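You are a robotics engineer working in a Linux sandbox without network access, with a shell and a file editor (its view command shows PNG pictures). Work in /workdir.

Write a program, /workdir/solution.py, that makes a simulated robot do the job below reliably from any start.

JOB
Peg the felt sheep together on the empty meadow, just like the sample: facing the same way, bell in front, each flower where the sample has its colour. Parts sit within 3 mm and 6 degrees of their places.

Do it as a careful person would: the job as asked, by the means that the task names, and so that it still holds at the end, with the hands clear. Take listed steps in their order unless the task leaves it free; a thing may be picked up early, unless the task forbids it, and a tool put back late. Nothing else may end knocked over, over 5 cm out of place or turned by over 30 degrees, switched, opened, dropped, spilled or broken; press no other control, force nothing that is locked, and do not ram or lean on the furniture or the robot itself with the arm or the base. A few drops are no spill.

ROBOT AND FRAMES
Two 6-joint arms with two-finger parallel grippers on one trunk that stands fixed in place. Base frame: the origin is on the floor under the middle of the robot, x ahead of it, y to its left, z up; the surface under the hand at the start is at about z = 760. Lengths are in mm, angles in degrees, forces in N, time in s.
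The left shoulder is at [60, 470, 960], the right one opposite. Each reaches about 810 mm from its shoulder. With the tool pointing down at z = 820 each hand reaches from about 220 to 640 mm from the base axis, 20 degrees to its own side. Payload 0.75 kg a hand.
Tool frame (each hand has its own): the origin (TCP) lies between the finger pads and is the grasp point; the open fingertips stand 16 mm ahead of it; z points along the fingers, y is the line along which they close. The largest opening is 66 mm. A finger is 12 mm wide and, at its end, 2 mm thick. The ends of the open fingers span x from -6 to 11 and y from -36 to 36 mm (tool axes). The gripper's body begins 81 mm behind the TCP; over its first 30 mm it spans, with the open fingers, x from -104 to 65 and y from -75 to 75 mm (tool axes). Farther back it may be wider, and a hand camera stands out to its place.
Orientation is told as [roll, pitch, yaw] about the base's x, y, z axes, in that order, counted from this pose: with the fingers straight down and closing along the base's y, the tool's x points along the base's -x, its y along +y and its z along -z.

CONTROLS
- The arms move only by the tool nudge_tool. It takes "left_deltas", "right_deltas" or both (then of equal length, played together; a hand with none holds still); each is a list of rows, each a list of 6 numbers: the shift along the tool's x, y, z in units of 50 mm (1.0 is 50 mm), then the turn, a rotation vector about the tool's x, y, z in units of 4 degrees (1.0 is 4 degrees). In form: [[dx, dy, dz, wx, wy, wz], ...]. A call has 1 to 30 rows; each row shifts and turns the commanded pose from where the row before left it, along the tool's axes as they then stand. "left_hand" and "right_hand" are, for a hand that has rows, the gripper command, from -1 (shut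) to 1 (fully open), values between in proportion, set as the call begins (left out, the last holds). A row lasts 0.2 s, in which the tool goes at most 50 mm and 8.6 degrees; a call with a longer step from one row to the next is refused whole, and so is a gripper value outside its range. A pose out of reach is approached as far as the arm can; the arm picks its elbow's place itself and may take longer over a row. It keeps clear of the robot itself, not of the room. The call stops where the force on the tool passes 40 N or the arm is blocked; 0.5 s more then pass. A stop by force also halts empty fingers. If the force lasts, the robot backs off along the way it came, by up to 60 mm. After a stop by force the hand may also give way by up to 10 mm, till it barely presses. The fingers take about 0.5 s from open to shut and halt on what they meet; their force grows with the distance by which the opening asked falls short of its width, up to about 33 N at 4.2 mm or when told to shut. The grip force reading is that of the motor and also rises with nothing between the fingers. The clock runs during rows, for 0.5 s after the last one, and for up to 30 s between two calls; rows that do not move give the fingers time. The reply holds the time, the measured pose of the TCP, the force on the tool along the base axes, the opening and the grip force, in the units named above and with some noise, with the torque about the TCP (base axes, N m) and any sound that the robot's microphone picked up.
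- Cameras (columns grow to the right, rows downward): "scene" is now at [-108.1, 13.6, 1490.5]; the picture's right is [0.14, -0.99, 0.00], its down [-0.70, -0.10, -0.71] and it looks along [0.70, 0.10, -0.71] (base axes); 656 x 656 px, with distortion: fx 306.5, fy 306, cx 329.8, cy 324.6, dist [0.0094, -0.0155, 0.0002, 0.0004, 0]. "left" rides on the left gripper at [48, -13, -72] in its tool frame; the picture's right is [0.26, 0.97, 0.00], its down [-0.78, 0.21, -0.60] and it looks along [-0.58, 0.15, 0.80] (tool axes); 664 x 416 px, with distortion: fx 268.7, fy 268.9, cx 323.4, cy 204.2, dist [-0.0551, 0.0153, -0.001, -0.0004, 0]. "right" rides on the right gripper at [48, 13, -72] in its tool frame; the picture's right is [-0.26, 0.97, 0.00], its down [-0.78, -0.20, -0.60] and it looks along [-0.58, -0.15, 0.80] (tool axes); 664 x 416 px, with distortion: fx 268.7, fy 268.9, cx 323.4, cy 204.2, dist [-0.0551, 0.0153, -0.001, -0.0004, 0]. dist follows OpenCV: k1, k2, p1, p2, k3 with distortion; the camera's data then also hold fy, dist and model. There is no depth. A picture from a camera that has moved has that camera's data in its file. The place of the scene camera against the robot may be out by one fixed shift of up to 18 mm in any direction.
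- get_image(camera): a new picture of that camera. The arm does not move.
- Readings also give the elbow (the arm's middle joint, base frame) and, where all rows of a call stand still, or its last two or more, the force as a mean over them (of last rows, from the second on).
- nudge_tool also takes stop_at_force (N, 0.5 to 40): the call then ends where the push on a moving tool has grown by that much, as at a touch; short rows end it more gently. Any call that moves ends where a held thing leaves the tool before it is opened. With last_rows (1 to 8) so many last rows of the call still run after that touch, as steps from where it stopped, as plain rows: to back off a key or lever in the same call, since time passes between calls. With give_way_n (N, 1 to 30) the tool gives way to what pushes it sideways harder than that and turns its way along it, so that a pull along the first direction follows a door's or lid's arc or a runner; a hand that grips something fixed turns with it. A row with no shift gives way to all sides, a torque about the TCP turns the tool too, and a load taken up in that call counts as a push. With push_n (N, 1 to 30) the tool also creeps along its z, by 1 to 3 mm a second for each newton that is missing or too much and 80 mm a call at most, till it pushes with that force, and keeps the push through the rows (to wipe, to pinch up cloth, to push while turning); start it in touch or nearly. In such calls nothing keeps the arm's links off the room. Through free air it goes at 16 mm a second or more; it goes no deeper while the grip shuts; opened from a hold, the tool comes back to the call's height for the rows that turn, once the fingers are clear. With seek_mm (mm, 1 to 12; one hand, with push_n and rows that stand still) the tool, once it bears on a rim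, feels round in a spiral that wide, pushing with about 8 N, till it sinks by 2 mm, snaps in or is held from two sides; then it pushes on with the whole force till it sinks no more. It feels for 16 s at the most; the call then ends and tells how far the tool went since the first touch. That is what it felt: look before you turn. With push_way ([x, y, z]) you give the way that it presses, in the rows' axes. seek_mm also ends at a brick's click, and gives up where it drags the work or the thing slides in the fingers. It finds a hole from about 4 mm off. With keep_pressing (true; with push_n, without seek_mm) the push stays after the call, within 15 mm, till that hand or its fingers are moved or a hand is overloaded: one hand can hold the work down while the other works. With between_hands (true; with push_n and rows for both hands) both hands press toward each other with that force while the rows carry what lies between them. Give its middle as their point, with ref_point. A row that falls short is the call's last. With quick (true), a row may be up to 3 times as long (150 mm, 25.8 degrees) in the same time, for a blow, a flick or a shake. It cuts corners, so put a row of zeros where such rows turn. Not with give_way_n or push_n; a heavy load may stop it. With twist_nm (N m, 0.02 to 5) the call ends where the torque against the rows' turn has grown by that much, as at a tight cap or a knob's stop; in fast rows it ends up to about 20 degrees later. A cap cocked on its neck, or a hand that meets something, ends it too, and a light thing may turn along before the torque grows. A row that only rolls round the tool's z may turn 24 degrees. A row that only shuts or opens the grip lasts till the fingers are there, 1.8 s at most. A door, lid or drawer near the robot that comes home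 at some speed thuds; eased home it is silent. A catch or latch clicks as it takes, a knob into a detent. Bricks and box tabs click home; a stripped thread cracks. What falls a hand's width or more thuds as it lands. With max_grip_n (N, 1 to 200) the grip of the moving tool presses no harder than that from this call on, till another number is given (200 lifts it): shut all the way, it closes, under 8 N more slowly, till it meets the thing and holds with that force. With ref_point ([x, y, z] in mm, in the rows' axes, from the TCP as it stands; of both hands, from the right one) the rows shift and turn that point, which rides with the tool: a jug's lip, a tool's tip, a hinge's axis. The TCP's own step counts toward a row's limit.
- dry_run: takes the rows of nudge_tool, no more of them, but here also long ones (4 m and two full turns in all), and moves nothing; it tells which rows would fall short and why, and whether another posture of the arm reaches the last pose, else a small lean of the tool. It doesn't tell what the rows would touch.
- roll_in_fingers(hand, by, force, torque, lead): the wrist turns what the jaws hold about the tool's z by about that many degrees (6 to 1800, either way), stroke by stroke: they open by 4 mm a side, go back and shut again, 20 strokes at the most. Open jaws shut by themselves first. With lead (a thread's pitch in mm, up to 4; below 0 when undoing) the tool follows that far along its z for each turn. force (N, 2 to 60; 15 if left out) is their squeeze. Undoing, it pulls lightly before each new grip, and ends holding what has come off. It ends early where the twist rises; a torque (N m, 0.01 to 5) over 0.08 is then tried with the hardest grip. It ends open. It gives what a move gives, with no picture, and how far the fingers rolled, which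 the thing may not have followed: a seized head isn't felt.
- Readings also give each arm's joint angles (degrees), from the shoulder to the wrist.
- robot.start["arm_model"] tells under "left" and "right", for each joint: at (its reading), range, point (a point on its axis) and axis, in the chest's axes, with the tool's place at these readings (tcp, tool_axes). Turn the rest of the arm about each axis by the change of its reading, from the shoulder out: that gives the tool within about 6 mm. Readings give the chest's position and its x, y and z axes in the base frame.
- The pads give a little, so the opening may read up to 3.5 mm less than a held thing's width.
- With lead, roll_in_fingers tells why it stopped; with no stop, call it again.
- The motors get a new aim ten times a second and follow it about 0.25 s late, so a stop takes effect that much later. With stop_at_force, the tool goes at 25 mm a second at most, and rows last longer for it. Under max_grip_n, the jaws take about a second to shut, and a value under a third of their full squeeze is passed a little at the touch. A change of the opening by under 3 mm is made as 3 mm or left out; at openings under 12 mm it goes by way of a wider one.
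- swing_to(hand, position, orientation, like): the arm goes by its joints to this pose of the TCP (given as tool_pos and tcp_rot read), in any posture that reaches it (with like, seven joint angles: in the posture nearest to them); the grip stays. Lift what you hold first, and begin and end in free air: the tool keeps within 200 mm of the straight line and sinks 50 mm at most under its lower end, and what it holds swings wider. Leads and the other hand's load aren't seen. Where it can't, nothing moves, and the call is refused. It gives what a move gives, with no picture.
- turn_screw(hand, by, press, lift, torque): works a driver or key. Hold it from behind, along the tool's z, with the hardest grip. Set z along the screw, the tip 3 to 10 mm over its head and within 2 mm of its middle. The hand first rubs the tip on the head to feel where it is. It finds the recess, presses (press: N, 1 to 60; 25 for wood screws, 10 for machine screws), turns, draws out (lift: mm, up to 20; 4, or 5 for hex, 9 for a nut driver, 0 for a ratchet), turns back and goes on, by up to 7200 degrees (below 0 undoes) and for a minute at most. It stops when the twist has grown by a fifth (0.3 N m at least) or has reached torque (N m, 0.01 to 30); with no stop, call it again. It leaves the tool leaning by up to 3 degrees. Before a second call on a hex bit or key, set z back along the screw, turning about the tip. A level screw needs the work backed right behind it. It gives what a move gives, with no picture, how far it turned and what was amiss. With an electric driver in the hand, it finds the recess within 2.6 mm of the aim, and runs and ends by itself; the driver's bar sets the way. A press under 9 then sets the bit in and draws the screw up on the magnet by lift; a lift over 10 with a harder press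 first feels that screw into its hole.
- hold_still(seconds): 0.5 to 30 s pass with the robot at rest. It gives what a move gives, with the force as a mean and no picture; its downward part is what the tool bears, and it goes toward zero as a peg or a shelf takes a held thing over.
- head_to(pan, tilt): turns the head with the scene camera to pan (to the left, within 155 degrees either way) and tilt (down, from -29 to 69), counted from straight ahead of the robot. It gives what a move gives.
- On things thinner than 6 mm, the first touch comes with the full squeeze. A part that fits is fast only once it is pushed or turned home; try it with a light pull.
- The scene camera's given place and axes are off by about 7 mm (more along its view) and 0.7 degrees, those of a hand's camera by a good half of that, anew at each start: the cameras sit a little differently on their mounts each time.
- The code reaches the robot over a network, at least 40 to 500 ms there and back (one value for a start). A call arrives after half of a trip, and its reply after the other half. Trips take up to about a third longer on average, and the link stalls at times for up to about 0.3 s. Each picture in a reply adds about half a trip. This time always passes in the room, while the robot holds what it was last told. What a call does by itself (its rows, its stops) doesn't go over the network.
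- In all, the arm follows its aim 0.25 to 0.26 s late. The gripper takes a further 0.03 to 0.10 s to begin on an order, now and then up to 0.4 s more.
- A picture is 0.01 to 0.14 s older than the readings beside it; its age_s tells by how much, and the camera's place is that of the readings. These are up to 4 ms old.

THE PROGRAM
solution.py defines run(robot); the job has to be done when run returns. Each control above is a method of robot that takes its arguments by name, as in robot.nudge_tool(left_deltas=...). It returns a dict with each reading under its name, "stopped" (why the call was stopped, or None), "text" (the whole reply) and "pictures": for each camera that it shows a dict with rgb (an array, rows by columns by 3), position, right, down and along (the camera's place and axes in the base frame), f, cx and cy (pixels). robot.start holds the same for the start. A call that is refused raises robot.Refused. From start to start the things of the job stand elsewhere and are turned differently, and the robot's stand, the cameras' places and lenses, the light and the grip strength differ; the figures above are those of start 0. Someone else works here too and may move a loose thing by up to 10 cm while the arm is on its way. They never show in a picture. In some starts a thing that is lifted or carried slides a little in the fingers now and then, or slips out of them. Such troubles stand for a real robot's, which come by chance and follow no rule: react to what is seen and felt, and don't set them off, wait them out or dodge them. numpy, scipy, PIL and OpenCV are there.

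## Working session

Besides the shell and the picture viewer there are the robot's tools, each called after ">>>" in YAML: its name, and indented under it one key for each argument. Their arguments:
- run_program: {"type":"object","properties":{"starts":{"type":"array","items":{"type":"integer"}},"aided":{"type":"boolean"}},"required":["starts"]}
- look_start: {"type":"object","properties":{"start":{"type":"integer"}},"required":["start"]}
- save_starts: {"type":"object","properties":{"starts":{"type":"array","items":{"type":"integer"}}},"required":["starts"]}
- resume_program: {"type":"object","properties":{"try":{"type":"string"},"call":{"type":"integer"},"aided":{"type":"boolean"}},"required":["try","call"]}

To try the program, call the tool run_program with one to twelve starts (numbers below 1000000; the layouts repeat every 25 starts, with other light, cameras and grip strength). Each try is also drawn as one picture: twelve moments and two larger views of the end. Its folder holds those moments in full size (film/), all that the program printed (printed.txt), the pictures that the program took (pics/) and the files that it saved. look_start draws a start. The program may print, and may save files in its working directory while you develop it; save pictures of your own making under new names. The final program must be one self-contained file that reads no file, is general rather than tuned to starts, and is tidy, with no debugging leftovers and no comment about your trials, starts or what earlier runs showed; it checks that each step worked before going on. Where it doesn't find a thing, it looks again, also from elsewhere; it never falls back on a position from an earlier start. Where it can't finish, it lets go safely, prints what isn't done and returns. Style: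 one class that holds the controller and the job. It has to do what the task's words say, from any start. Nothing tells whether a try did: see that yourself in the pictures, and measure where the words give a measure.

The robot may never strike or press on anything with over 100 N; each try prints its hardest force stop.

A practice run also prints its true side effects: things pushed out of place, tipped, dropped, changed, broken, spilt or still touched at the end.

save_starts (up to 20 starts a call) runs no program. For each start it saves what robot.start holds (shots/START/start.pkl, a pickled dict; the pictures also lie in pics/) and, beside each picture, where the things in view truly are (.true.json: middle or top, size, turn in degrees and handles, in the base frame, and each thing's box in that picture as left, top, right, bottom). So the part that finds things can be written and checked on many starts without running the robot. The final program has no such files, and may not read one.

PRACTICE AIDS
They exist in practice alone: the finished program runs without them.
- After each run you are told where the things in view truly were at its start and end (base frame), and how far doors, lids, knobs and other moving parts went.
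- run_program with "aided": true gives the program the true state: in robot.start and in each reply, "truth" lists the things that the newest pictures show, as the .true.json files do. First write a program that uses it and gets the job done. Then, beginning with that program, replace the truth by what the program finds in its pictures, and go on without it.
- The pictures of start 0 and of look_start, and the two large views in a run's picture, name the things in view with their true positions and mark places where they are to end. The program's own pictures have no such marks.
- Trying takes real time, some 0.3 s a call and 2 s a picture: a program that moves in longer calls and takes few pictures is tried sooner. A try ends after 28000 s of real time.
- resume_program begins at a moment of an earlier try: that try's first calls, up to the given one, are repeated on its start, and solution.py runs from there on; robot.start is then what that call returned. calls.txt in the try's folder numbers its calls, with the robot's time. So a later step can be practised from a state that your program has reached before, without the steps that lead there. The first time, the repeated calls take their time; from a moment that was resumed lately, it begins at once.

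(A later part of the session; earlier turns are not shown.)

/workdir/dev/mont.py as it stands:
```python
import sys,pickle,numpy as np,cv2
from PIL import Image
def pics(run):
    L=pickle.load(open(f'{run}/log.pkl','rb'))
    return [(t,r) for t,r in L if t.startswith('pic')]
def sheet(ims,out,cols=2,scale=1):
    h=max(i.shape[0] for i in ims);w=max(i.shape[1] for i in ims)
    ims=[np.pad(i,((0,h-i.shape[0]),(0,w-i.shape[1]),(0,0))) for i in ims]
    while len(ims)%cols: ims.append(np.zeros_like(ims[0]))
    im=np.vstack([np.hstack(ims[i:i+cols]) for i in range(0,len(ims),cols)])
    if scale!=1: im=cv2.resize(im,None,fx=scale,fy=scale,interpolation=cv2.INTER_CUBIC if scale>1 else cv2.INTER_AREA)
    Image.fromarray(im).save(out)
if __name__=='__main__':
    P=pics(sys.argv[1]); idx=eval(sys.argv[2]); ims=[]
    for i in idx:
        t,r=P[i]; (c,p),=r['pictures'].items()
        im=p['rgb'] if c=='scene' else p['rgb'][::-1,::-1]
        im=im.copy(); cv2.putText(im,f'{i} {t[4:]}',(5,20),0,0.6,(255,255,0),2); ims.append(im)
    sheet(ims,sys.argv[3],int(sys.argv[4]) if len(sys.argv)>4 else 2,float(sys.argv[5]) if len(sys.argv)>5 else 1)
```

```bash
cd /workdir; sed -i 's/^run(d); /def rate(*a): return .5\nrun(d); /' dev/dry.py; export OMP_NUM_THREADS=1 OPENBLAS_NUM_THREADS=1; timeout 570 python3 dev/dry.py 6; grep -v "edge\|meas\|spot\|hold\|grip\|SEAT" /tmp/dry/notes.txt | tr '\n' ' ' | sed 's/\[t/\n[t/g' | tail -30
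```

```text
calls 368 rows 3596 pics 180

[t11 c2]  pick yellow left lean 45/45 w 22.0 cost 1.6  [347.  -9. 764.]   onward 0.8 None   view 1.2 
[t62 c34]  pick pink left lean 30/30 w 22.0 cost 0.9  [377.  21. 764.]   onward 0.6 None   view 1.4 
[t126 c68]  pick blue left lean 30/30 w 22.0 cost 0.7  [375. -37. 764.]   onward 0.4 None   view 1.1 
[t164 c98]  pick leg right lean 35/35 w 11.0 cost 1.1  [433.  77. 764.]   onward 0.7 None   view 1.3 
[t220 c131]  pick leg left lean 45/45 w 11.0 cost 1.7  [460. 104. 764.]   onward 0.8 None   view 1.3 
[t282 c165]  pick leg right lean 25/25 w 11.0 cost 0.5  [462.  49. 764.]   onward 0.3 None   view 1.0 
[t338 c198]  pick leg right lean 35/35 w 11.0 cost 1.5  [489.  76. 764.]   onward 0.7 None   view 1.2 
[t394 c231]  pick orange right lean 20/20 w 22.0 cost 0.3  [405.  -8. 764.]   onward 0.2 None   view 1.0 
[t431 c261]  pick body right lean 30/30 w 55.0 cost 1.4  [ 528. -202.  760.]   onward 0.5 None   view 1.5 
[t474 c292]  pick tuft left lean 45/45 w 19.4 cost 2.5  [632. 184. 760.]   onward 1.4 None   view 0.8 
[t528 c325]  pick collar right lean 0/0 w 30.0 cost 5.7 rest [ 500. -106.  760.]   onward 5.7 (array([ 410., -120.,  760.]), False) 
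[t568 c346]  pick collar right lean 40/40 w 30.0 cost 3.2  [ 410. -120.  760.]   onward 2.2 None   view 1.9 
[t621 c379]  pick head right lean 45/45 w 36.0 cost 1.6  [ 359. -112.  760.]   onward 0.8 None   view 1.8 
[t671 c411]  pick ear left lean 55/28 w 15.6 cost 2.6  [414. 136. 761.]   onward 1.7 None   view 1.1 
[t730 c446]  pick ear left lean 55/25 w 16.5 cost 10.2 rest [620. 128. 761.]   onward 8.4 (array([460., 104., 765.]), True)   view 1.9 
[t773 c476]  pick ear left lean 45/45 w 15.6 cost 3.1  [460. 104. 765.]   onward 0.9 None   view 0.7 
[t836 c511]  pick tuft left lean 50/50 w 19.4 cost 4.6  [666.  56. 760.]   onward 2.6 None   view 1.2 
[t886 c544] LETGO {'left': (66.0, False), 'right': (66.0, False)} the sheep is finished END 903.2000000000543 71.5652825832367 
```

>>> run_program:
  starts: [0,2,5,6]
  aided: true

```text
start 0: the program ran to its end; ended at 2288 s after 850 calls; force stops 0; side effects: none; picture: runs/015_start0/film.png
truly, at the start (base frame, mm): green meadow base middle [534.0, -56.0, 770.0], turned 136.0 degrees; black sheep leg middle [460.0, 104.0, 792.0], turned -135.0 degrees; black sheep leg middle [489.0, 76.0, 792.0], turned -135.0 degrees; black sheep leg middle [433.0, 77.0, 792.0], turned -135.0 degrees; black sheep leg middle [462.0, 49.0, 792.0], turned -135.0 degrees; yellow felt flower middle [347.0, -9.0, 785.0], turned -135.0 degrees; pink felt flower middle [377.0, 21.0, 785.0], turned -135.0 degrees; blue felt flower middle [375.0, -37.0, 785.0], turned -135.0 degrees; orange felt flower middle [405.0, -8.0, 785.0], turned -135.0 degrees; woolly sheep body middle [606.0, 47.0, 796.0], turned 158.0 degrees; red bell collar middle [313.0, -58.0, 764.0], turned 144.0 degrees; black sheep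 head middle [416.0, -115.0, 777.0], turned 145.0 degrees; black sheep ear middle [525.0, 167.0, 764.0], turned -151.0 degrees; black sheep ear middle [590.0, 193.0, 764.0], turned -115.0 degrees; cream wool tuft middle [563.0, 128.0, 774.0], turned 61.0 degrees; cream wool tuft middle [498.0, -168.0, 774.0], turned -28.0 degrees
truly, at the end (base frame, mm): green meadow base middle [535.0, -52.0, 770.0], turned 136.0 degrees; black sheep leg middle [525.0, -77.0, 794.0], turned -149.0 degrees; black sheep leg middle [496.0, -51.0, 794.0], turned -179.0 degrees; black sheep leg middle [511.0, -34.0, 794.0], turned -89.0 degrees; black sheep leg middle [541.0, -61.0, 794.0], turned -168.0 degrees; yellow felt flower middle [583.0, -81.0, 788.0], turned 134.0 degrees; pink felt flower middle [576.0, -43.0, 787.0], turned -104.0 degrees; blue felt flower middle [552.0, -15.0, 787.0], turned 134.0 degrees; orange felt flower middle [518.0, 0.0, 787.0], turned 137.0 degrees; woolly sheep body middle [508.0, -49.0, 850.0], turned 136.0 degrees; red bell collar middle [313.0, -58.0, 764.0], turned 144.0 degrees; black sheep head middle [416.0, -115.0, 777.0], turned 145.0 degrees; black sheep ear middle [525.0, 167.0, 764.0], turned -151.0 degrees; black sheep ear middle [590.0, 193.0, 764.0], turned -115.0 degrees; cream wool tuft middle [494.0, -28.0, 867.0], turned 81.0 degrees; cream wool tuft middle [482.0, -25.0, 852.0], turned -14.0 degrees

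start 2: the program ran to its end; ended at 1302 s after 510 calls; force stops 0; side effects: none; picture: runs/015_start2/film.png
truly, at the start (base frame, mm): green meadow base middle [577.0, -51.0, 770.0], turned -140.0 degrees; black sheep leg middle [460.0, 104.0, 792.0], turned -135.0 degrees; black sheep leg middle [489.0, 76.0, 792.0], turned -135.0 degrees; black sheep leg middle [433.0, 77.0, 792.0], turned -135.0 degrees; black sheep leg middle [462.0, 49.0, 792.0], turned -135.0 degrees; yellow felt flower middle [347.0, -9.0, 785.0], turned -135.0 degrees; pink felt flower middle [377.0, 21.0, 785.0], turned -135.0 degrees; blue felt flower middle [375.0, -37.0, 785.0], turned -135.0 degrees; orange felt flower middle [405.0, -8.0, 785.0], turned -135.0 degrees; woolly sheep body middle [542.0, -238.0, 796.0], turned -6.0 degrees; red bell collar middle [468.0, -143.0, 764.0], turned -104.0 degrees; black sheep head middle [416.0, -102.0, 777.0], turned -131.0 degrees; black sheep ear middle [355.0, -94.0, 764.0], turned 136.0 degrees; black sheep ear middle [298.0, -39.0, 764.0], turned 4.0 degrees; cream wool tuft middle [402.0, 112.0, 774.0], turned -159.0 degrees; cream wool tuft middle [557.0, 69.0, 774.0], turned 34.0 degrees
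truly, at the end (base frame, mm): green meadow base middle [578.0, -49.0, 770.0], turned -138.0 degrees; black sheep leg middle [460.0, 105.0, 792.0], turned -136.0 degrees; black sheep leg middle [488.0, 76.0, 792.0], turned -135.0 degrees; black sheep leg middle [604.0, -60.0, 794.0], turned -127.0 degrees; black sheep leg middle [433.0, 79.0, 792.0], turned 147.0 degrees; yellow felt flower middle [611.0, -4.0, 787.0], turned -63.0 degrees; pink felt flower middle [573.0, -7.0, 787.0], turned -85.0 degrees; blue felt flower middle [374.0, -38.0, 786.0], turned -137.0 degrees; orange felt flower middle [404.0, -6.0, 785.0], turned -135.0 degrees; woolly sheep body middle [542.0, -238.0, 796.0], turned -6.0 degrees; red bell collar middle [468.0, -143.0, 764.0], turned -104.0 degrees; black sheep head middle [416.0, -102.0, 777.0], turned -131.0 degrees; black sheep ear middle [355.0, -94.0, 764.0], turned 136.0 degrees; black sheep ear middle [298.0, -39.0, 764.0], turned 4.0 degrees; cream wool tuft middle [402.0, 112.0, 774.0], turned -159.0 degrees; cream wool tuft middle [557.0, 69.0, 774.0], turned 34.0 degrees

start 5: the program ran to its end; ended at 924 s after 404 calls; force stops 1, the hardest at 40 N; side effects: none; picture: runs/015_start5/film.png
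truly, at the start (base frame, mm): green meadow base middle [412.0, -42.0, 770.0], turned -92.0 degrees; black sheep leg middle [267.0, 3.0, 792.0], turned -92.0 degrees; black sheep leg middle [307.0, 2.0, 792.0], turned -92.0 degrees; black sheep leg middle [266.0, -35.0, 792.0], turned -92.0 degrees; black sheep leg middle [305.0, -36.0, 792.0], turned -92.0 degrees; yellow felt flower middle [262.0, -157.0, 785.0], turned -92.0 degrees; pink felt flower middle [263.0, -115.0, 785.0], turned -92.0 degrees; blue felt flower middle [302.0, -158.0, 785.0], turned -92.0 degrees; orange felt flower middle [303.0, -116.0, 785.0], turned -92.0 degrees; woolly sheep body middle [494.0, -195.0, 796.0], turned -86.0 degrees; red bell collar middle [387.0, -197.0, 764.0], turned 32.0 degrees; black sheep head middle [284.0, -226.0, 777.0], turned 142.0 degrees; black sheep ear middle [444.0, 101.0, 764.0], turned -64.0 degrees; black sheep ear middle [322.0, 159.0, 764.0], turned 24.0 degrees; cream wool tuft middle [410.0, 144.0, 774.0], turned 94.0 degrees; cream wool tuft middle [287.0, 89.0, 774.0], turned -75.0 degrees
truly, at the end (base frame, mm): green meadow base middle [412.0, -42.0, 770.0], turned -92.0 degrees; black sheep leg middle [236.0, -6.0, 792.0], turned -83.0 degrees; black sheep leg middle [276.0, -1.0, 792.0], turned -82.0 degrees; black sheep leg middle [241.0, -44.0, 792.0], turned -83.0 degrees; black sheep leg middle [281.0, -39.0, 792.0], turned -83.0 degrees; yellow felt flower middle [257.0, -165.0, 785.0], turned -82.0 degrees; pink felt flower middle [252.0, -123.0, 785.0], turned -83.0 degrees; blue felt flower middle [297.0, -160.0, 785.0], turned -82.0 degrees; orange felt flower middle [205.0, -78.0, 768.0], turned 75.0 degrees; woolly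 sheep body middle [494.0, -195.0, 796.0], turned -86.0 degrees; red bell collar middle [387.0, -197.0, 764.0], turned 32.0 degrees; black sheep head middle [284.0, -226.0, 777.0], turned 142.0 degrees; black sheep ear middle [444.0, 101.0, 764.0], turned -64.0 degrees; black sheep ear middle [322.0, 159.0, 764.0], turned 24.0 degrees; cream wool tuft middle [410.0, 144.0, 774.0], turned 94.0 degrees; cream wool tuft middle [291.0, 101.0, 774.0], turned -161.0 degrees

start 6: the program ran to its end; ended at 1859 s after 758 calls; force stops 1, the hardest at 40 N; side effects: none; picture: runs/015_start6/film.png
truly, at the start (base frame, mm): green meadow base middle [586.0, -19.0, 770.0], turned -142.0 degrees; black sheep leg middle [460.0, 104.0, 792.0], turned -135.0 degrees; black sheep leg middle [489.0, 76.0, 792.0], turned -135.0 degrees; black sheep leg middle [433.0, 77.0, 792.0], turned -135.0 degrees; black sheep leg middle [462.0, 49.0, 792.0], turned -135.0 degrees; yellow felt flower middle [347.0, -9.0, 785.0], turned -135.0 degrees; pink felt flower middle [377.0, 21.0, 785.0], turned -135.0 degrees; blue felt flower middle [375.0, -37.0, 785.0], turned -135.0 degrees; orange felt flower middle [405.0, -8.0, 785.0], turned -135.0 degrees; woolly sheep body middle [528.0, -202.0, 796.0], turned -144.0 degrees; red bell collar middle [500.0, -106.0, 764.0], turned 19.0 degrees; black sheep head middle [359.0, -112.0, 777.0], turned -81.0 degrees; black sheep ear middle [429.0, 138.0, 764.0], turned -77.0 degrees; black sheep ear middle [631.0, 117.0, 764.0], turned -127.0 degrees; cream wool tuft middle [666.0, 56.0, 774.0], turned -171.0 degrees; cream wool tuft middle [632.0, 184.0, 774.0], turned 158.0 degrees
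truly, at the end (base frame, mm): green meadow base middle [592.0, -1.0, 770.0], turned -141.0 degrees; black sheep leg middle [575.0, -21.0, 794.0], turned 140.0 degrees; black sheep leg middle [603.0, 6.0, 794.0], turned -65.0 degrees; yellow felt flower middle [627.0, 43.0, 787.0], turned -146.0 degrees; pink felt flower middle [589.0, 42.0, 787.0], turned -141.0 degrees; blue felt flower middle [557.0, 20.0, 787.0], turned 161.0 degrees; orange felt flower middle [539.0, -11.0, 787.0], turned 160.0 degrees; woolly sheep body middle [605.0, -27.0, 849.0], turned -140.0 degrees; red bell collar middle [500.0, -106.0, 764.0], turned 19.0 degrees; black sheep head middle [355.0, -117.0, 777.0], turned -61.0 degrees; black sheep ear middle [429.0, 138.0, 764.0], turned -77.0 degrees; black sheep ear middle [631.0, 117.0, 764.0], turned -127.0 degrees; cream wool tuft middle [407.0, -85.0, 768.0], turned -155.0 degrees; cream wool tuft middle [581.0, -53.0, 857.0], turned 116.0 degrees; finished sample sheep middle [673.0, -268.0, 837.0], turned -161.0 degrees
```

```bash
cd /workdir; ls; ls runs | tail -20; wc -l src/*.py dev/trace.py dev/logger.py dev/lib.py
```

```text
dev
m1.py
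m2.py
pics
runs
shots
solution.py
src
start0
tl.py
v_a.png
v_b.png
v_c.png
v_layouts.png
v_scenes.png
013_start0
013_start1
013_start10
013_start11
013_start2
013_start3
013_start4
013_start5
013_start6
013_start7
013_start8
013_start9
014_start0
014_start2
014_start5
014_start6
015_start0
015_start2
015_start5
015_start6
   169 src/a_geom.py
   398 src/b_shapes.py
   385 src/c_vision.py
   250 src/e_motion.py
   232 src/f_survey.py
   115 src/g_plan.py
   283 src/h_job.py
    72 dev/trace.py
    30 dev/logger.py
   144 dev/lib.py
  2078 total
```

```bash
cd /workdir; cat src/a_geom.py src/b_shapes.py
```

```text
"""Peg the felt sheep together on the empty meadow, like the sample.

Lengths are in mm, angles in degrees, poses are 4 x 4 matrices in the base frame.
"""
import contextlib
import functools
import itertools
from types import SimpleNamespace as Record

import cv2
import numpy as np
from scipy import ndimage
from scipy.optimize import least_squares
from scipy.spatial import ConvexHull
from scipy.spatial.transform import Rotation

TABLE = 760.0
HANDS = ("left", "right")
OTHER = {"left": "right", "right": "left"}
FULL_OPEN = 66.0


# ---------------------------------------------------------------- geometry

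def shift(x=0.0, y=0.0, z=0.0):
    pose = np.eye(4)
    pose[:3, 3] = x, y, z
    return pose


def turn(axis, angle):
    """Rotation about one axis; an array of angles gives an array of poses."""
    angle = np.radians(angle)
    i, j = {"x": (1, 2), "y": (2, 0), "z": (0, 1)}[axis]
    pose = np.zeros(np.shape(angle) + (4, 4)) + np.eye(4)
    pose[..., i, i] = pose[..., j, j] = np.cos(angle)
    pose[..., j, i] = np.sin(angle)
    pose[..., i, j] = -np.sin(angle)
    return pose


def twist(six):
    """Pose from a shift and a rotation vector."""
    pose = shift(*six[:3])
    pose[:3, :3] = Rotation.from_rotvec(np.radians(six[3:])).as_matrix()
    return pose


def untwist(pose):
    return np.r_[pose[:3, 3], np.degrees(Rotation.from_matrix(pose[:3, :3]).as_rotvec())]


def inv(pose):
    return np.linalg.inv(pose)


def carry(pose, points):
    """Points (n x 3) moved by one pose, or by each of an array of poses."""
    return np.asarray(points, float) @ np.swapaxes(pose[..., :3, :3], -1, -2) + (
        pose[..., None, :3, 3] if pose.ndim > 2 else pose[:3, 3])


def norm(vectors):
    return np.linalg.norm(vectors, axis=-1)


def wrap(angle):
    return (angle + 180.0) % 360.0 - 180.0


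def heading(vector):
    return np.degrees(np.arctan2(vector[1], vector[0]))


def angle_between(a, b):
    return np.degrees(np.arccos(np.clip(np.sum(a * b, -1) / norm(a) / norm(b), -1, 1)))


def difference(pose, reference):
    """Shift and rotation, in base axes, that lead from the reference to the pose."""
    return np.r_[pose[:3, 3] - reference[:3, 3], untwist(pose @ inv(reference))[3:]]


def blend(a, b, share):
    step = difference(b, a) * share
    return shift(*(a[:3, 3] + step[:3])) @ twist(np.r_[0, 0, 0, step[3:]]) @ shift(*-a[:3, 3]) @ a


def align(model, seen):
    """The level pose that lays the model's points best on those seen, and how far each is then off."""
    model, seen = (np.asarray(points, float)[:, :2] @ [1, 1j] for points in (model, seen))
    spin = np.exp(1j * np.angle(np.vdot(model - model.mean(), seen - seen.mean())))
    origin = seen.mean() - spin * model.mean()
    return shift(origin.real, origin.imag, TABLE) @ turn("z", np.angle(spin, True)), np.abs(origin + spin * model - seen)


def cheapest(bounds, extra, limit=500):
    """The index and the cost of the best choice, each of which costs its bound and an extra that is slow to find."""
    best = (None, np.inf)
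    for k in np.argsort(bounds)[:limit]:
        if bounds[k] >= best[1]:
            break
        cost = bounds[k] + extra(k)
        if cost < best[1]:
            best = (k, cost)
    return best


def pointing(azimuth, lean, spin=0.0):
    """Tool orientation: the fingers lean from straight down toward the azimuth."""
    return turn("z", azimuth) @ turn("y", -np.asarray(lean)) @ turn("z", spin) @ turn("y", 180.0)


# ---------------------------------------------------------------- arm kinematics

def arm_geometry(start, hand):
    """Link lengths and joint ranges of a six-joint arm with a spherical wrist."""
    model = start["arm_model"][hand]
    points = np.array(model["point"]) + start["chest position"]
    shoulder, elbow, wrist = points[1], points[3], points[5]
    bend = angle_between(elbow - shoulder, wrist - elbow) - model["at"][3]
    return Record(
        shoulder=shoulder, upper=norm(elbow - shoulder), fore=norm(wrist - elbow), crank=-bend,
        tool=norm(np.array(model["tcp"]) + start["chest position"] - wrist),
        sense=np.sign(model["axis"][0][2]), range=np.array(model["range"])[[0, 1, 3, 4, 5, 6]])


def forward(arm, joints):
    """Frames of the elbow, the wrist and the tool."""
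    q = np.moveaxis(np.asarray(joints, float), -1, 0)
    elbow = (shift(*arm.shoulder) @ turn("z", arm.sense * q[0]) @ turn("y", q[1] + arm.crank)
             @ shift(z=arm.upper))
    wrist = elbow @ turn("y", q[2] - arm.crank) @ shift(z=arm.fore)
    tool = (wrist @ turn("z", arm.sense * q[3]) @ turn("y", q[4]) @ turn("z", arm.sense * q[5])
            @ shift(z=arm.tool))
    return elbow, wrist, tool


def inverse(arm, tool):
    """Joint angles with the elbow up and the wrist bent down; NaN where out of reach."""
    reach = tool[..., :3, 3] - arm.tool * tool[..., :3, 2] - arm.shoulder
    azimuth = np.degrees(np.arctan2(reach[..., 1], reach[..., 0]))
    with np.errstate(invalid="ignore"):
        bend = np.arccos((norm(reach) ** 2 - arm.upper ** 2 - arm.fore ** 2) / (2 * arm.upper * arm.fore))
    upper = np.degrees(np.arctan2(norm(reach[..., :2]), reach[..., 2])
                       - np.arctan2(arm.fore * np.sin(bend), arm.upper + arm.fore * np.cos(bend)))
    bend = np.degrees(bend)
    rest = turn("y", -upper - bend) @ turn("z", -azimuth) @ tool
    return np.stack([
        arm.sense * azimuth, upper - arm.crank, bend + arm.crank,
        arm.sense * np.degrees(np.arctan2(rest[..., 1, 2], rest[..., 0, 2])),
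        np.degrees(np.arccos(np.clip(rest[..., 2, 2], -1, 1))),
        arm.sense * np.degrees(np.arctan2(rest[..., 2, 1], -rest[..., 2, 0]))], -1)


def read_pose(reply, hand):
    roll, pitch, yaw = reply[hand + "_tcp_rot"]
    return (shift(*reply[hand + "_tool_pos"]) @ turn("z", yaw) @ turn("y", pitch) @ turn("x", roll)
            @ turn("y", 180.0))


def read_joints(arm, reply, hand):
    """The joint angles that agree best with the rounded readings of both the joints and the tool."""
    joints = np.delete(reply[hand + "_joint angles"], 2)
    here, *moved = forward(arm, joints + np.r_[np.zeros((1, 6)), 0.01 * np.eye(6)])[2]
    weights = np.array([1, 1, 1, 0.7, 0.7, 0.7])
    rows = np.array([difference(pose, here) * weights / 0.01 for pose in moved]).T
    return joints + np.linalg.solve(rows.T @ rows + 2 * np.eye(6),
                                    rows.T @ (difference(read_pose(reply, hand), here) * weights))

# ---------------------------------------------------------------- shapes
# A shape is a list of convex pieces. A piece with a facing is a mark or a hole's mouth on another.

class Thing(Record):
    """A record that is equal to itself alone."""
    __eq__, __ne__, __hash__ = object.__eq__, object.__ne__, object.__hash__


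def piece(points, stuff, facing=None, on=0, trust=1.0, like=None):
    points = np.array(points, float)
    centre = (points.min(0) + points.max(0)) / 2
    solid = facing is None
    return Record(points=points, stuff=stuff, like=like or stuff, on=on, trust=trust, solid=solid, cloud=None,
                  facing=None if solid else np.array(facing, float), centre=centre,
                  radius=norm(points - centre).max(),
                  planes=np.unique(ConvexHull(points).equations.round(4), axis=0) if solid else None)


def ring(a, b=None, z=0.0, x=0.0, y=0.0, count=20):
    angle = np.linspace(0, 2 * np.pi, count, endpoint=False)
    grow = 2 / (1 + np.cos(np.pi / count))
    return np.c_[x + grow * a * np.cos(angle), y + grow * (b or a) * np.sin(angle), np.full(count, z)]


def turned(*profile, x=0.0, y=0.0):
    """Points of a round body from (height, radius) pairs."""
    return np.concatenate([ring(radius, z=z, x=x, y=y) for z, radius in profile])


def squared(*profile, x=0.0, y=0.0):
    """Points of a four-sided body from (height, half length, half width) triples."""
    return np.array([(x + i * a, y + j * b, z) for z, a, b in profile for i in (-1, 1) for j in (-1, 1)])


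def ovoid(radii, centre=(0, 0, 0), power=2.0, count=140):
    k = np.arange(count) + 0.5
    z = 1 - 2 * k / count
    ways = np.c_[np.sqrt(1 - z * z) * np.cos(2.39996 * k), np.sqrt(1 - z * z) * np.sin(2.39996 * k), z]
    ways /= np.sum(np.abs(ways) ** power, 1)[:, None] ** (1 / power)
    return ways * (1 + 1.7 / count) * radii + centre


def place(shape, pose, doubt=(3, 3, 3, 3, 3, 3), floor=-np.inf):
    """A shape at a pose that may be out by the doubt, in the axes of its pivot; what lies below the floor is hidden."""
    return Thing(shape=shape, pose=pose, doubt=np.array(doubt, float), pivot=shift(*shape[0].centre), floor=floor)


def squashed(shape, middle, axis, factor):
    """A shape pressed flatter along an axis."""
    return [piece(old.points + np.outer((old.points - middle) @ axis, axis) * (factor - 1),
                  old.stuff, old.facing, old.on, old.trust, old.like) for old in shape]


def cloud(thing):
    """Points spread over a thing's surface, in the base frame."""
    solids = [piece for piece in thing.shape if piece.solid]
    for piece in solids:
        if piece.cloud is None:
            gap = np.clip(piece.radius / 12, 3, 9)
            patches = []
            for corners in piece.points[ConvexHull(piece.points).simplices]:
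                steps = int(norm(corners - np.roll(corners, 1, 0)).max() / gap * 1.5) + 1
                i, j = np.triu_indices(steps + 1)
                patches.append(np.c_[i, j - i, steps - j] @ corners / steps)
            points = np.concatenate(patches)
            piece.cloud = points[np.unique(np.round(points / gap), axis=0, return_index=True)[1]]
    return carry(thing.pose, np.concatenate([piece.cloud for piece in solids]))


def clearance(shape, pose, points, enough=40.0):
    """Least distance between a shape at this pose and the points; below zero where they overlap."""
    local = carry(inv(pose), points)
    least = enough
    for piece in shape:
        if piece.solid:
            near = local[np.sum((local - piece.centre) ** 2, 1) < (piece.radius + max(least, 0)) ** 2]
            if len(near):
                least = min(least, (near @ piece.planes[:, :3].T + piece.planes[:, 3]).max(1).min())
    return least


def lowest(shape, poses):
    return (poses[..., 2, :3] @ np.concatenate([piece.points for piece in shape]).T).min(-1) + poses[..., 2, 3]


@functools.lru_cache(None)
def gripper(opening):
    """The gripper about the point between its fingers; the first four pieces are the fingers."""
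    tip = [(x, y, FINGERTIP) for x in (-5, 5) for y in (0, 1.7)]
    middle = [(-16.3, 3, -16), (13.8, 3, -16), (-14, 15.5, -16), (11.4, 15.3, -16)]
    root = [(x, y, z) for x, z in ((-33, -52), (-27, -82), (33, -45), (27, -82)) for y in (5, 29)]
    fingers = [piece((np.array(points) + [0, opening / 2, 0]) * [1, side, 1], stuff, like="finger")
               for side in (1, -1) for points, stuff in ((tip + middle, "finger"), (middle + root, None))]
    return fingers + GRIPPER_BODY


FINGERTIP = 16.0
GRIPPER_BODY = [piece(points, None, like="finger") for points in (
    squared((-81, 33, 76), (-112, 40, 76), x=-3),
    squared((-112, 30, 28), (-220, 34, 34), x=-3),
    squared((-62, 14, 24), (-98, 20, 24), x=48),
    squared((-106, 12, 24), (-125, 38, 24), (-162, 38, 24), x=-70) + np.repeat([[-25, 0, 0], [0, 0, 0]], [4, 8], 0))]
FOREARM = [piece(turned((-330, 42), (30, 42)), None, like="finger")]
UP, DOWN = (0, 0, 1), (0, 0, -1)
LEG_HOLES = [(8 + i * 19, 14 + j * 11) for i in (-1, 1) for j in (-1, 1)]
FLOWER_HOLES = [(-54, -12), (-24, -35), (14, -38), (48, -25)]
MEADOW_TOP = 20.0
MEADOW = [
    piece(np.r_[ring(68.6, 51, z=MEADOW_TOP, count=40), ring(70.1, 52.5, z=17.9, count=40)], "grass", trust=0.2),
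    piece(np.r_[ring(75, 57, count=30), ring(75, 57, z=16, count=30)], None, like="bark")
] + [piece(ring(radius, z=MEADOW_TOP, x=x, y=y), "not grass", UP)
     for holes, radius in ((LEG_HOLES, 6.0), (FLOWER_HOLES, 3.45)) for x, y in holes]


def mark(stuff, centre, azimuth, rise, points, on=0, trust=1.0):
    """A flat mark on a piece, looking toward this azimuth and this high above the level."""
    frame = shift(*centre) @ turn("z", azimuth) @ turn("y", 90 - rise)
    return piece(carry(frame, points), stuff, frame[:3, 2], on, trust)


def on_skull(points):
    """These points, lifted or lowered onto the top of the head."""
    inside = 1 - np.sum(((points[:, :2] - SKULL_CENTRE[:2]) / SKULL_RADII[:2]) ** 2, 1)
    return np.c_[points[:, :2], SKULL_CENTRE[2] + SKULL_RADII[2] * np.sqrt(inside)]


def flower(colour):
    petal = ovoid((4.2, 4.7, 4.2), (7.5, 0, 37.4), count=50)
    return [piece(turned((0, 2.4), (0.8, 2.9), (36, 2.9)), "stem")] + [
        piece(carry(turn("z", angle), petal), colour, trust=0.4) for angle in range(0, 360, 60)
    ] + [piece(ovoid((5, 5, 4.5), (0, 0, 38.5), count=50), None, like=colour)]


NECK, TAIL = -27.6, 32.5
SKULL_CENTRE, SKULL_RADII = np.array([3.9, 0, 15.9]), np.array([24.3, 18.2, 19.1])
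CROWN, EAR_SLOT = -2.0, (12.9, 9.6)
LEG = [piece(turned((0, 3.8), (2.6, 5.5), (53.4, 5.5), (56, 3.8)), "black")]
BODY = [
    piece(ovoid((44.1, 27.6, 22.2), (0, 0, 21.2), 3.9, 200), "wool", trust=0.1),
    piece(squared((46, 4.4, 4.4), (69.6, 4.4, 4.4), (70.5, 3.8, 3.8), x=NECK), "peg"),
    piece(turned((40, 14), (46, 14), x=NECK), None, like="wool"),
    mark("pit", (TAIL, 0, 42.5), 0, 78, ring(3.3, count=12))]
COLLAR = [
    piece(turned((0, 14), (1, 15), (7.7, 15), (8.7, 14)), "red", trust=0.5),
    piece(ovoid((4, 4, 4), (-18.6, 0, 4.5), count=80), "gold"),
    piece(squared((8.7, 4.7, 4.7)), "pit", UP)]
HEAD = [
    piece(np.maximum(ovoid(SKULL_RADII, SKULL_CENTRE), [-99, -99, 0]), "black", trust=0.4),
    piece(np.r_[ovoid((5.5, 9.8, 10.3), (-21.7, 0, 10.2)), ovoid((12.4, 14.4, 12.9), (-8.7, 0, 13.9))],
          "black", trust=0.4),
    piece(on_skull(ring(3.3, x=CROWN, count=12)), "pit", (-0.2, 0, 1)),
    mark("skin", (-26.9, 0, 13.8), 180, 20, ring(4.4, count=12), on=1)
] + [piece(on_skull(squared((0, 4.2, 2.5), x=EAR_SLOT[0], y=side * EAR_SLOT[1])), "pit", (0.1, 0.6 * side, 0.8))
     for side in (1, -1)
     ] + [mark("white", (-10.4, 12.1 * side, 23.2), 123 * side, 24, ring(4.6, count=12)) for side in (1, -1)]
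EAR = [
    piece(carry(shift(0, 11.8, 14.3) @ turn("x", -3.3), ovoid((7.8, 14.6, 5.0), power=2.2)), "black", trust=0.6),
    piece(squared((0, 3.3, 1.4), (1.3, 3.9, 2.0), (14, 3.9, 2.0)), "black"),
    mark("skin", (0, 14.7, 18.3), 90, 86.7, ring(9.4, 4.1, count=16))]
TUFT = [
    piece(ovoid((9.7, 9.7, 9.2), (0, 0, 19.7)), "wool", trust=0.2),
    piece(turned((0, 2.4), (0.8, 2.9), (14, 2.9)), "peg")]
COLOURS = ("yellow", "pink", "blue", "orange")
SHAPES = dict(leg=LEG, body=BODY, collar=COLLAR, head=HEAD, ear=EAR, tuft=TUFT,
              **{colour: flower(colour) for colour in COLOURS})
SIGN = [piece(squared((0, 45, 18.3), (36, 45, 0.5)), "wool", trust=0.5)]
RACK_TOP, RACK_FLOOR = 14.0, 4.0
RACK_WIDE_HOLES = [(x, y) for x in (0, 38) for y in (-20, 20)]
RACK_FLOWER_HOLES = [(x, y) for x in (117, 159) for y in (-20, 20)]
RACK_NARROW_HOLES = [(75, -20), (75, 20)] + RACK_FLOWER_HOLES
RACK = [piece(squared((0, 114, 40), (RACK_TOP, 114, 40), x=60), None, like="rack")] + [
    piece(ring(radius, z=RACK_TOP, x=x, y=y), "pit", UP)
    for holes, radius in ((RACK_WIDE_HOLES, 6.0), (RACK_NARROW_HOLES, 3.45)) for x, y in holes]
RACKED = ("leg",) + COLOURS

# For each kind of part: the stuff, middle and radius of its main blob, the turn about its axis after which it looks
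# the same (0: any), the force it is gripped with, and the pitch and roll in which it usually rests or may fall.
KINDS = dict(
    body=Record(stuff="wool", middle=(0, 0, 21), radius=28, period=360, squeeze=20,
                usual=[(0, 0)], fallen=[(0, 90), (0, -90), (90, 0), (-90, 0), (-155, 0)]),
    **{colour: Record(stuff=colour, middle=(0, 0, 37), radius=10, period=60, squeeze=6,
                      usual=[(0, 0)], fallen=[(0, 78), (180, 0)]) for colour in COLOURS},
    collar=Record(stuff="red", middle=(0, 0, 5), radius=14, period=360, squeeze=8, usual=[(0, 0)], fallen=[(0, 90)]),
    head=Record(stuff="black", middle=(0, 0, 15), radius=18, period=360, squeeze=15, usual=[(0, 0)],
                fallen=[(0, 90), (0, -90), (0, 180), (-20, 0), (0, 45), (0, -45), (0, 135), (0, -135)]),
    leg=Record(stuff="black", middle=(0, 0, 32), radius=6, period=0, squeeze=20, usual=[(0, 0)], fallen=[(90, 0)]),
    ear=Record(stuff="black", middle=(0, 10, 13), radius=9, period=360, squeeze=8,
               usual=[(12.6, -28.4), (-12.6, -28.4)], fallen=[(0, 0), (0, 180), (90, 0), (-90, 0)]),
    tuft=Record(stuff="wool", middle=(0, 0, 19.7), radius=9, period=0, squeeze=6, usual=[(0, 0)], fallen=[(70, 0)]))


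def resting(kind, tilts, spot, level, step=20):
    """Poses in which a part of this kind may rest on a level with its main blob over a spot."""
    info, poses = KINDS[kind], []
    for pitch, roll in tilts:
        period = info.period if (pitch, roll) in ((0, 0), (180, 0)) else 360
        for yaw in np.arange(0, max(period, 1), step):
            pose = turn("z", yaw) @ turn("x", roll) @ turn("y", pitch)
            poses.append(shift(*(spot[:2] - carry(pose, info.middle)[:2]), level - lowest(SHAPES[kind], pose)) @ pose)
    return poses


def merged(things, frame):
    """One shape, in this frame, made of several things; what lies below their floors is cut off."""
    shape = []
    for thing in things:
        first = len(shape)
        for old in thing.shape:
            points = carry(thing.pose, old.points)
            if old.solid and points[:, 2].max() > thing.floor + 1:
                points[:, 2] = np.maximum(points[:, 2], thing.floor - 2)
            facing = None if old.solid else frame[:3, :3].T @ thing.pose[:3, :3] @ old.facing
            shape.append(piece(carry(inv(frame), points), old.stuff, facing, old.on + first, old.trust, old.like))
    return shape


def move_with(things, pose):
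    """Let the first of these things go to this pose, and the others with it."""
    motion = pose @ inv(things[0].pose)
    for thing in things:
        thing.pose = motion @ thing.pose


def new_seat(kind, base, offset, depth, peck=3.5, tip=(0, 0, 0)):
    """A place for a part: its pose on a base, how deep it goes, how deep it is tried, and where its peg or hole is."""
    return Thing(kind=kind, base=base, offset=offset, depth=depth, peck=peck, tip=np.array(tip, float), part=None, tries=0)


def sheep_seats(ground, colours, facing):
    """The seats of all parts on the seat that holds the meadow, in stages; within a stage the order is free."""
    body = new_seat("body", ground, shift(*np.mean(LEG_HOLES, 0), 50) @ turn("z", facing), 12, 5)
    head = new_seat("head", body, shift(NECK - 10, 0, 54.5), 16, 4, (10, 0, 0))
    return [[*(new_seat("leg", ground, shift(*hole, 6), 14) for hole in LEG_HOLES),
             *(new_seat(colour, ground, shift(*hole, 6), 14) for colour, hole in zip(colours, FLOWER_HOLES))],
            [body], [new_seat("tuft", body, shift(TAIL, 0, 32), 10.5)],
            [new_seat("collar", body, shift(NECK, 0, 45.5), 25, 5)], [head],
            [new_seat("ear", head, shift(EAR_SLOT[0], side * EAR_SLOT[1], 22.7) @ turn("z", 90 - 90 * side), 8)
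             for side in (1, -1)],
            [new_seat("tuft", head, shift(CROWN, 0, 22), 12)]]


def seat_pose(seat):
    """Where a seat's part belongs, going by the nearest part below it that is there."""
    return (seat.base.part.pose if seat.base.part else seat_pose(seat.base)) @ seat.offset


def stand_in(seat):
    return place(SHAPES[seat.kind], seat_pose(seat))


def symmetries(kind):
    """The turns about its axis after which a part looks the same."""
    return turn("z", np.arange(0, 360, KINDS[kind].period or 15))


def mouth(seat, height=0.0):
    """The place where a part's peg or hole first meets its seat, or this high above it."""
    return carry(seat_pose(seat), seat.tip + [0, 0, seat.depth + height])


def seat_floor(seat):
    """The height below which a seated part is hidden."""
    return seat_pose(seat)[2, 3] + seat.depth + 2 if seat.kind in RACKED + ("ear", "tuft") else -np.inf


def seat_error(seat, pose):
    """How far, in mm and in degrees, a part at this pose is from its seat."""
    error = inv(seat_pose(seat)) @ pose
    keyed = KINDS[seat.kind].period == 360
    middle = np.array(KINDS[seat.kind].middle) * (0.5 if seat.kind in COLOURS else 1)
    return norm(carry(error, middle) - middle), norm(untwist(error)[3:]) if keyed else angle_between(error[:3, 2], UP)


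def grasp_set(kind):
    """Poses of the tool on a part, with their widths and costs.

    A contact is a point between the pads, the azimuths toward which the tool may lean, the width, a cost, and the
    places of the point on the pads: how far from their tips and how far below their middle."""
    every = range(0, 360, 15)
    contacts = {
        "leg": [((0, 0, 47), every, 11, 0, ((11, 0), (6, 0), (3.5, 0)))],
        "flower": [((0, 0, 37.4), range(0, 360, 60), 22, 0, ((9, 0), (5, 0))),
                   ((0, 0, 37.4), range(30, 360, 60), 23.4, 0.5, ((9, 0), (5, 0)))],
        "body": [((x, 0, 24), (0, 180), 55, abs(x) / 30, ((14, 0),)) for x in (0, -10, 10)],
        "collar": [((0, 0, 4.4), [a for a in every if abs(a % 180 - 90) > 35], 30, 0, ((3, 0), (3, 3))),
                   ((0, 0, 4.4), (60, 120, 240, 300), 30, 1.0, ((3, 0), (3, 3))),
                   ((-3.8, 0, 4.4), (90, 270), 37.6, 1.5, ((3, 0), (3, 3)))],
        "head": [((4, 0, 17), (0, 180), 36, 0, ((11, 0), (6, 0))),
                 ((4, 0, 17), (12, -12, 168, 192), 36.5, 0.6, ((11, 0), (6, 0))),
                 ((0.5, 0, 13), (90, 270), 55, 1.0, ((8, 0),))],
        "ear": [((0, 9.5, 14.4), (90, 270), 15.6, 0, ((6, 0), (3.5, 0), (3, 2.5))),
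                ((0, 10, 14.4), (75, 105, 255, 285), 16.5, 0.6, ((6, 0), (3.5, 0), (3, 2.5))),
                ((0, 11.8, 14.3), (0, 180, 10, -10, 170, 190), 29, 1.0, ((3, 0), (3, 2.5)))],
        "tuft": [((0, 0, 19.7), every, 19.4, 0, ((6.5, 0), (4, 0)))],
    }["flower" if kind in COLOURS else kind]
    rows = [(shift(*point) @ pointing(azimuth, lean) @ shift(-rise, 0, bite - FINGERTIP), point, width,
             cost + 0.3 * pads.index((bite, rise)))
            for point, azimuths, width, cost, pads in contacts
            for azimuth, lean, (bite, rise) in itertools.product(azimuths, range(0, 180, 5), pads)]
    if kind == "ear":
        for (pitch, roll), azimuth, lean in itertools.product(KINDS[kind].usual, every, range(0, 70, 10)):
            level = turn("y", -pitch) @ turn("x", -roll) @ pointing(azimuth, lean)
            rows.append((shift(0, 11, 14) @ level @ shift(-2, 0, 4 - FINGERTIP), (0, 11, 14),
                         np.ptp(EAR[0].points @ level[:3, 1]), 2.0))
    rows += [(pose @ turn("z", 180), *rest) for pose, *rest in rows]
    return Record(**dict(zip(("pose", "point", "width", "cost"), map(np.array, zip(*rows)))))


GRASPS = {kind: grasp_set(kind) for kind in KINDS}


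# ---------------------------------------------------------------- room for the gripper

CELL, MARGINS = 0.5, (0.5, 1.5, 3.0, 5.5, 10.0, 15.0)


def relief(things):
    """Maps of how high these things stand, each grown by one of the margins."""
    solids = [(carry(thing.pose, piece.points)[:, :2], piece.planes @ inv(thing.pose))
              for thing in things for piece in thing.shape if piece.solid]
    corners = np.concatenate([points for points, _ in solids])
    origin = corners.min(0) - 20
    heights = np.zeros(((corners.max(0) + 20 - origin) / CELL).astype(int), np.float32)
    for points, planes in solids:
        window = tuple(slice(int(span.min()), int(span.max()) + 1) for span in (points - origin).T / CELL)
        slope = np.where(np.abs(planes[:, 2]) < 1e-6, 1e-6, planes[:, 2])
        levels = -((origin + CELL * (np.stack(np.mgrid[window], -1) + 0.5)) @ planes[:, :2].T + planes[:, 3]) / slope
        top, bottom = levels[..., slope > 0].min(-1), levels[..., slope < 0].max(-1)
        heights[window] = np.maximum(heights[window], top * (top > bottom))
    maps = [heights]
    for step in np.diff(MARGINS, prepend=0):
        disc = cv2.getStructuringElement(cv2.MORPH_ELLIPSE, (round(2 * step / CELL) + 1,) * 2)
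        maps.append(cv2.dilate(maps[-1], disc) + np.float32(step))
    return Record(origin=origin, maps=np.stack(maps[1:], -1))


def headroom(land, points):
    """For each margin, how far a set of points could sink before it comes that near to the things of a relief."""
    cells = np.clip(((points[..., :2] - land.origin) / CELL).astype(int), 0, np.array(land.maps.shape[:2]) - 1)
    return (points[..., 2:].astype(np.float32) - land.maps[cells[..., 0], cells[..., 1]]).min(-2)


def thinned(shape, gap):
    points = cloud(place(shape, np.eye(4)))
    return points[np.unique(np.round(points / gap), axis=0, return_index=True)[1]]


FINGER_POINTS = np.r_[np.linspace((-5, 0, FINGERTIP), (5, 0, FINGERTIP), 5),
                      np.linspace((-5, 1.7, FINGERTIP), (5, 1.7, FINGERTIP), 5),
                      thinned(gripper(0)[:1], 3), thinned(gripper(0)[1:2], 10)]
BODY_POINTS = thinned(GRIPPER_BODY, 18)


def finger_points(poses, openings):
    points = FINGER_POINTS + np.multiply.outer(openings, [[0, 0.5, 0]])
    return carry(poses, np.concatenate([points, points * [1, -1, 1]], -2))


def withdrawn(poses, distance):
    """The tool raised by a distance, in the plane of its pads."""
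    up = np.array(UP) - poses[..., :3, 1] * poses[..., 2:3, 1]
    moved = poses.copy()
    moved[..., :3, 3] += distance * up / norm(up)[..., None]
    return moved


def room_cost(land, poses, widths, play, spare=0.0):
    """What it costs that things are near the gripper as it holds these widths and opens by the play.

    It may stay higher by up to the spare; how much higher it has to stay is given too."""
    opened = np.minimum(widths + play, FULL_OPEN)
    points = np.concatenate([finger_points(poses, widths - 2), finger_points(poses, opened),
                             finger_points(withdrawn(poses, 14), opened)], -2)
    fingers, body = headroom(land, points)[..., :4], headroom(land, carry(poses, BODY_POINTS))[..., 3:]
    short = np.maximum(0, -np.minimum(fingers[..., 0], body[..., 0]))
    near = -np.concatenate([fingers[..., 1:], body[..., 1:]], -1) - short[..., None]
    cost = np.clip(near / np.diff(MARGINS), 0, 1) @ [0.8, 0.5, 0.2, 1.0, 0.4] + 2.5 * short / max(spare, 1)
    return np.where((short <= spare) & (points[..., 2].min(-1) > TABLE + 0.4), cost, np.inf), short


def few(grasps, costs, count=60):
    """The cheapest of these grasps, with these costs."""
    chosen = [k for k in np.argsort(costs)[:count] if np.isfinite(costs[k])]
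    return Record(pose=grasps.pose[chosen], point=grasps.point[chosen], width=grasps.width[chosen], cost=costs[chosen])


def least(costs, extra=0.0):
    """The least of the costs of both hands."""
    return min((each + extra).min(initial=np.inf) for each in costs.values())


def best_way(part, grasps, costs):
    """The cheapest of the grasps of both hands."""
    hand = min(costs, key=lambda hand: costs[hand].min(initial=np.inf))
    k = np.argmin(costs[hand])
    return Record(part=part, hand=hand, pose=grasps[hand].pose[k], point=grasps[hand].point[k],
                  width=grasps[hand].width[k], cost=costs[hand][k], rest=None)
```

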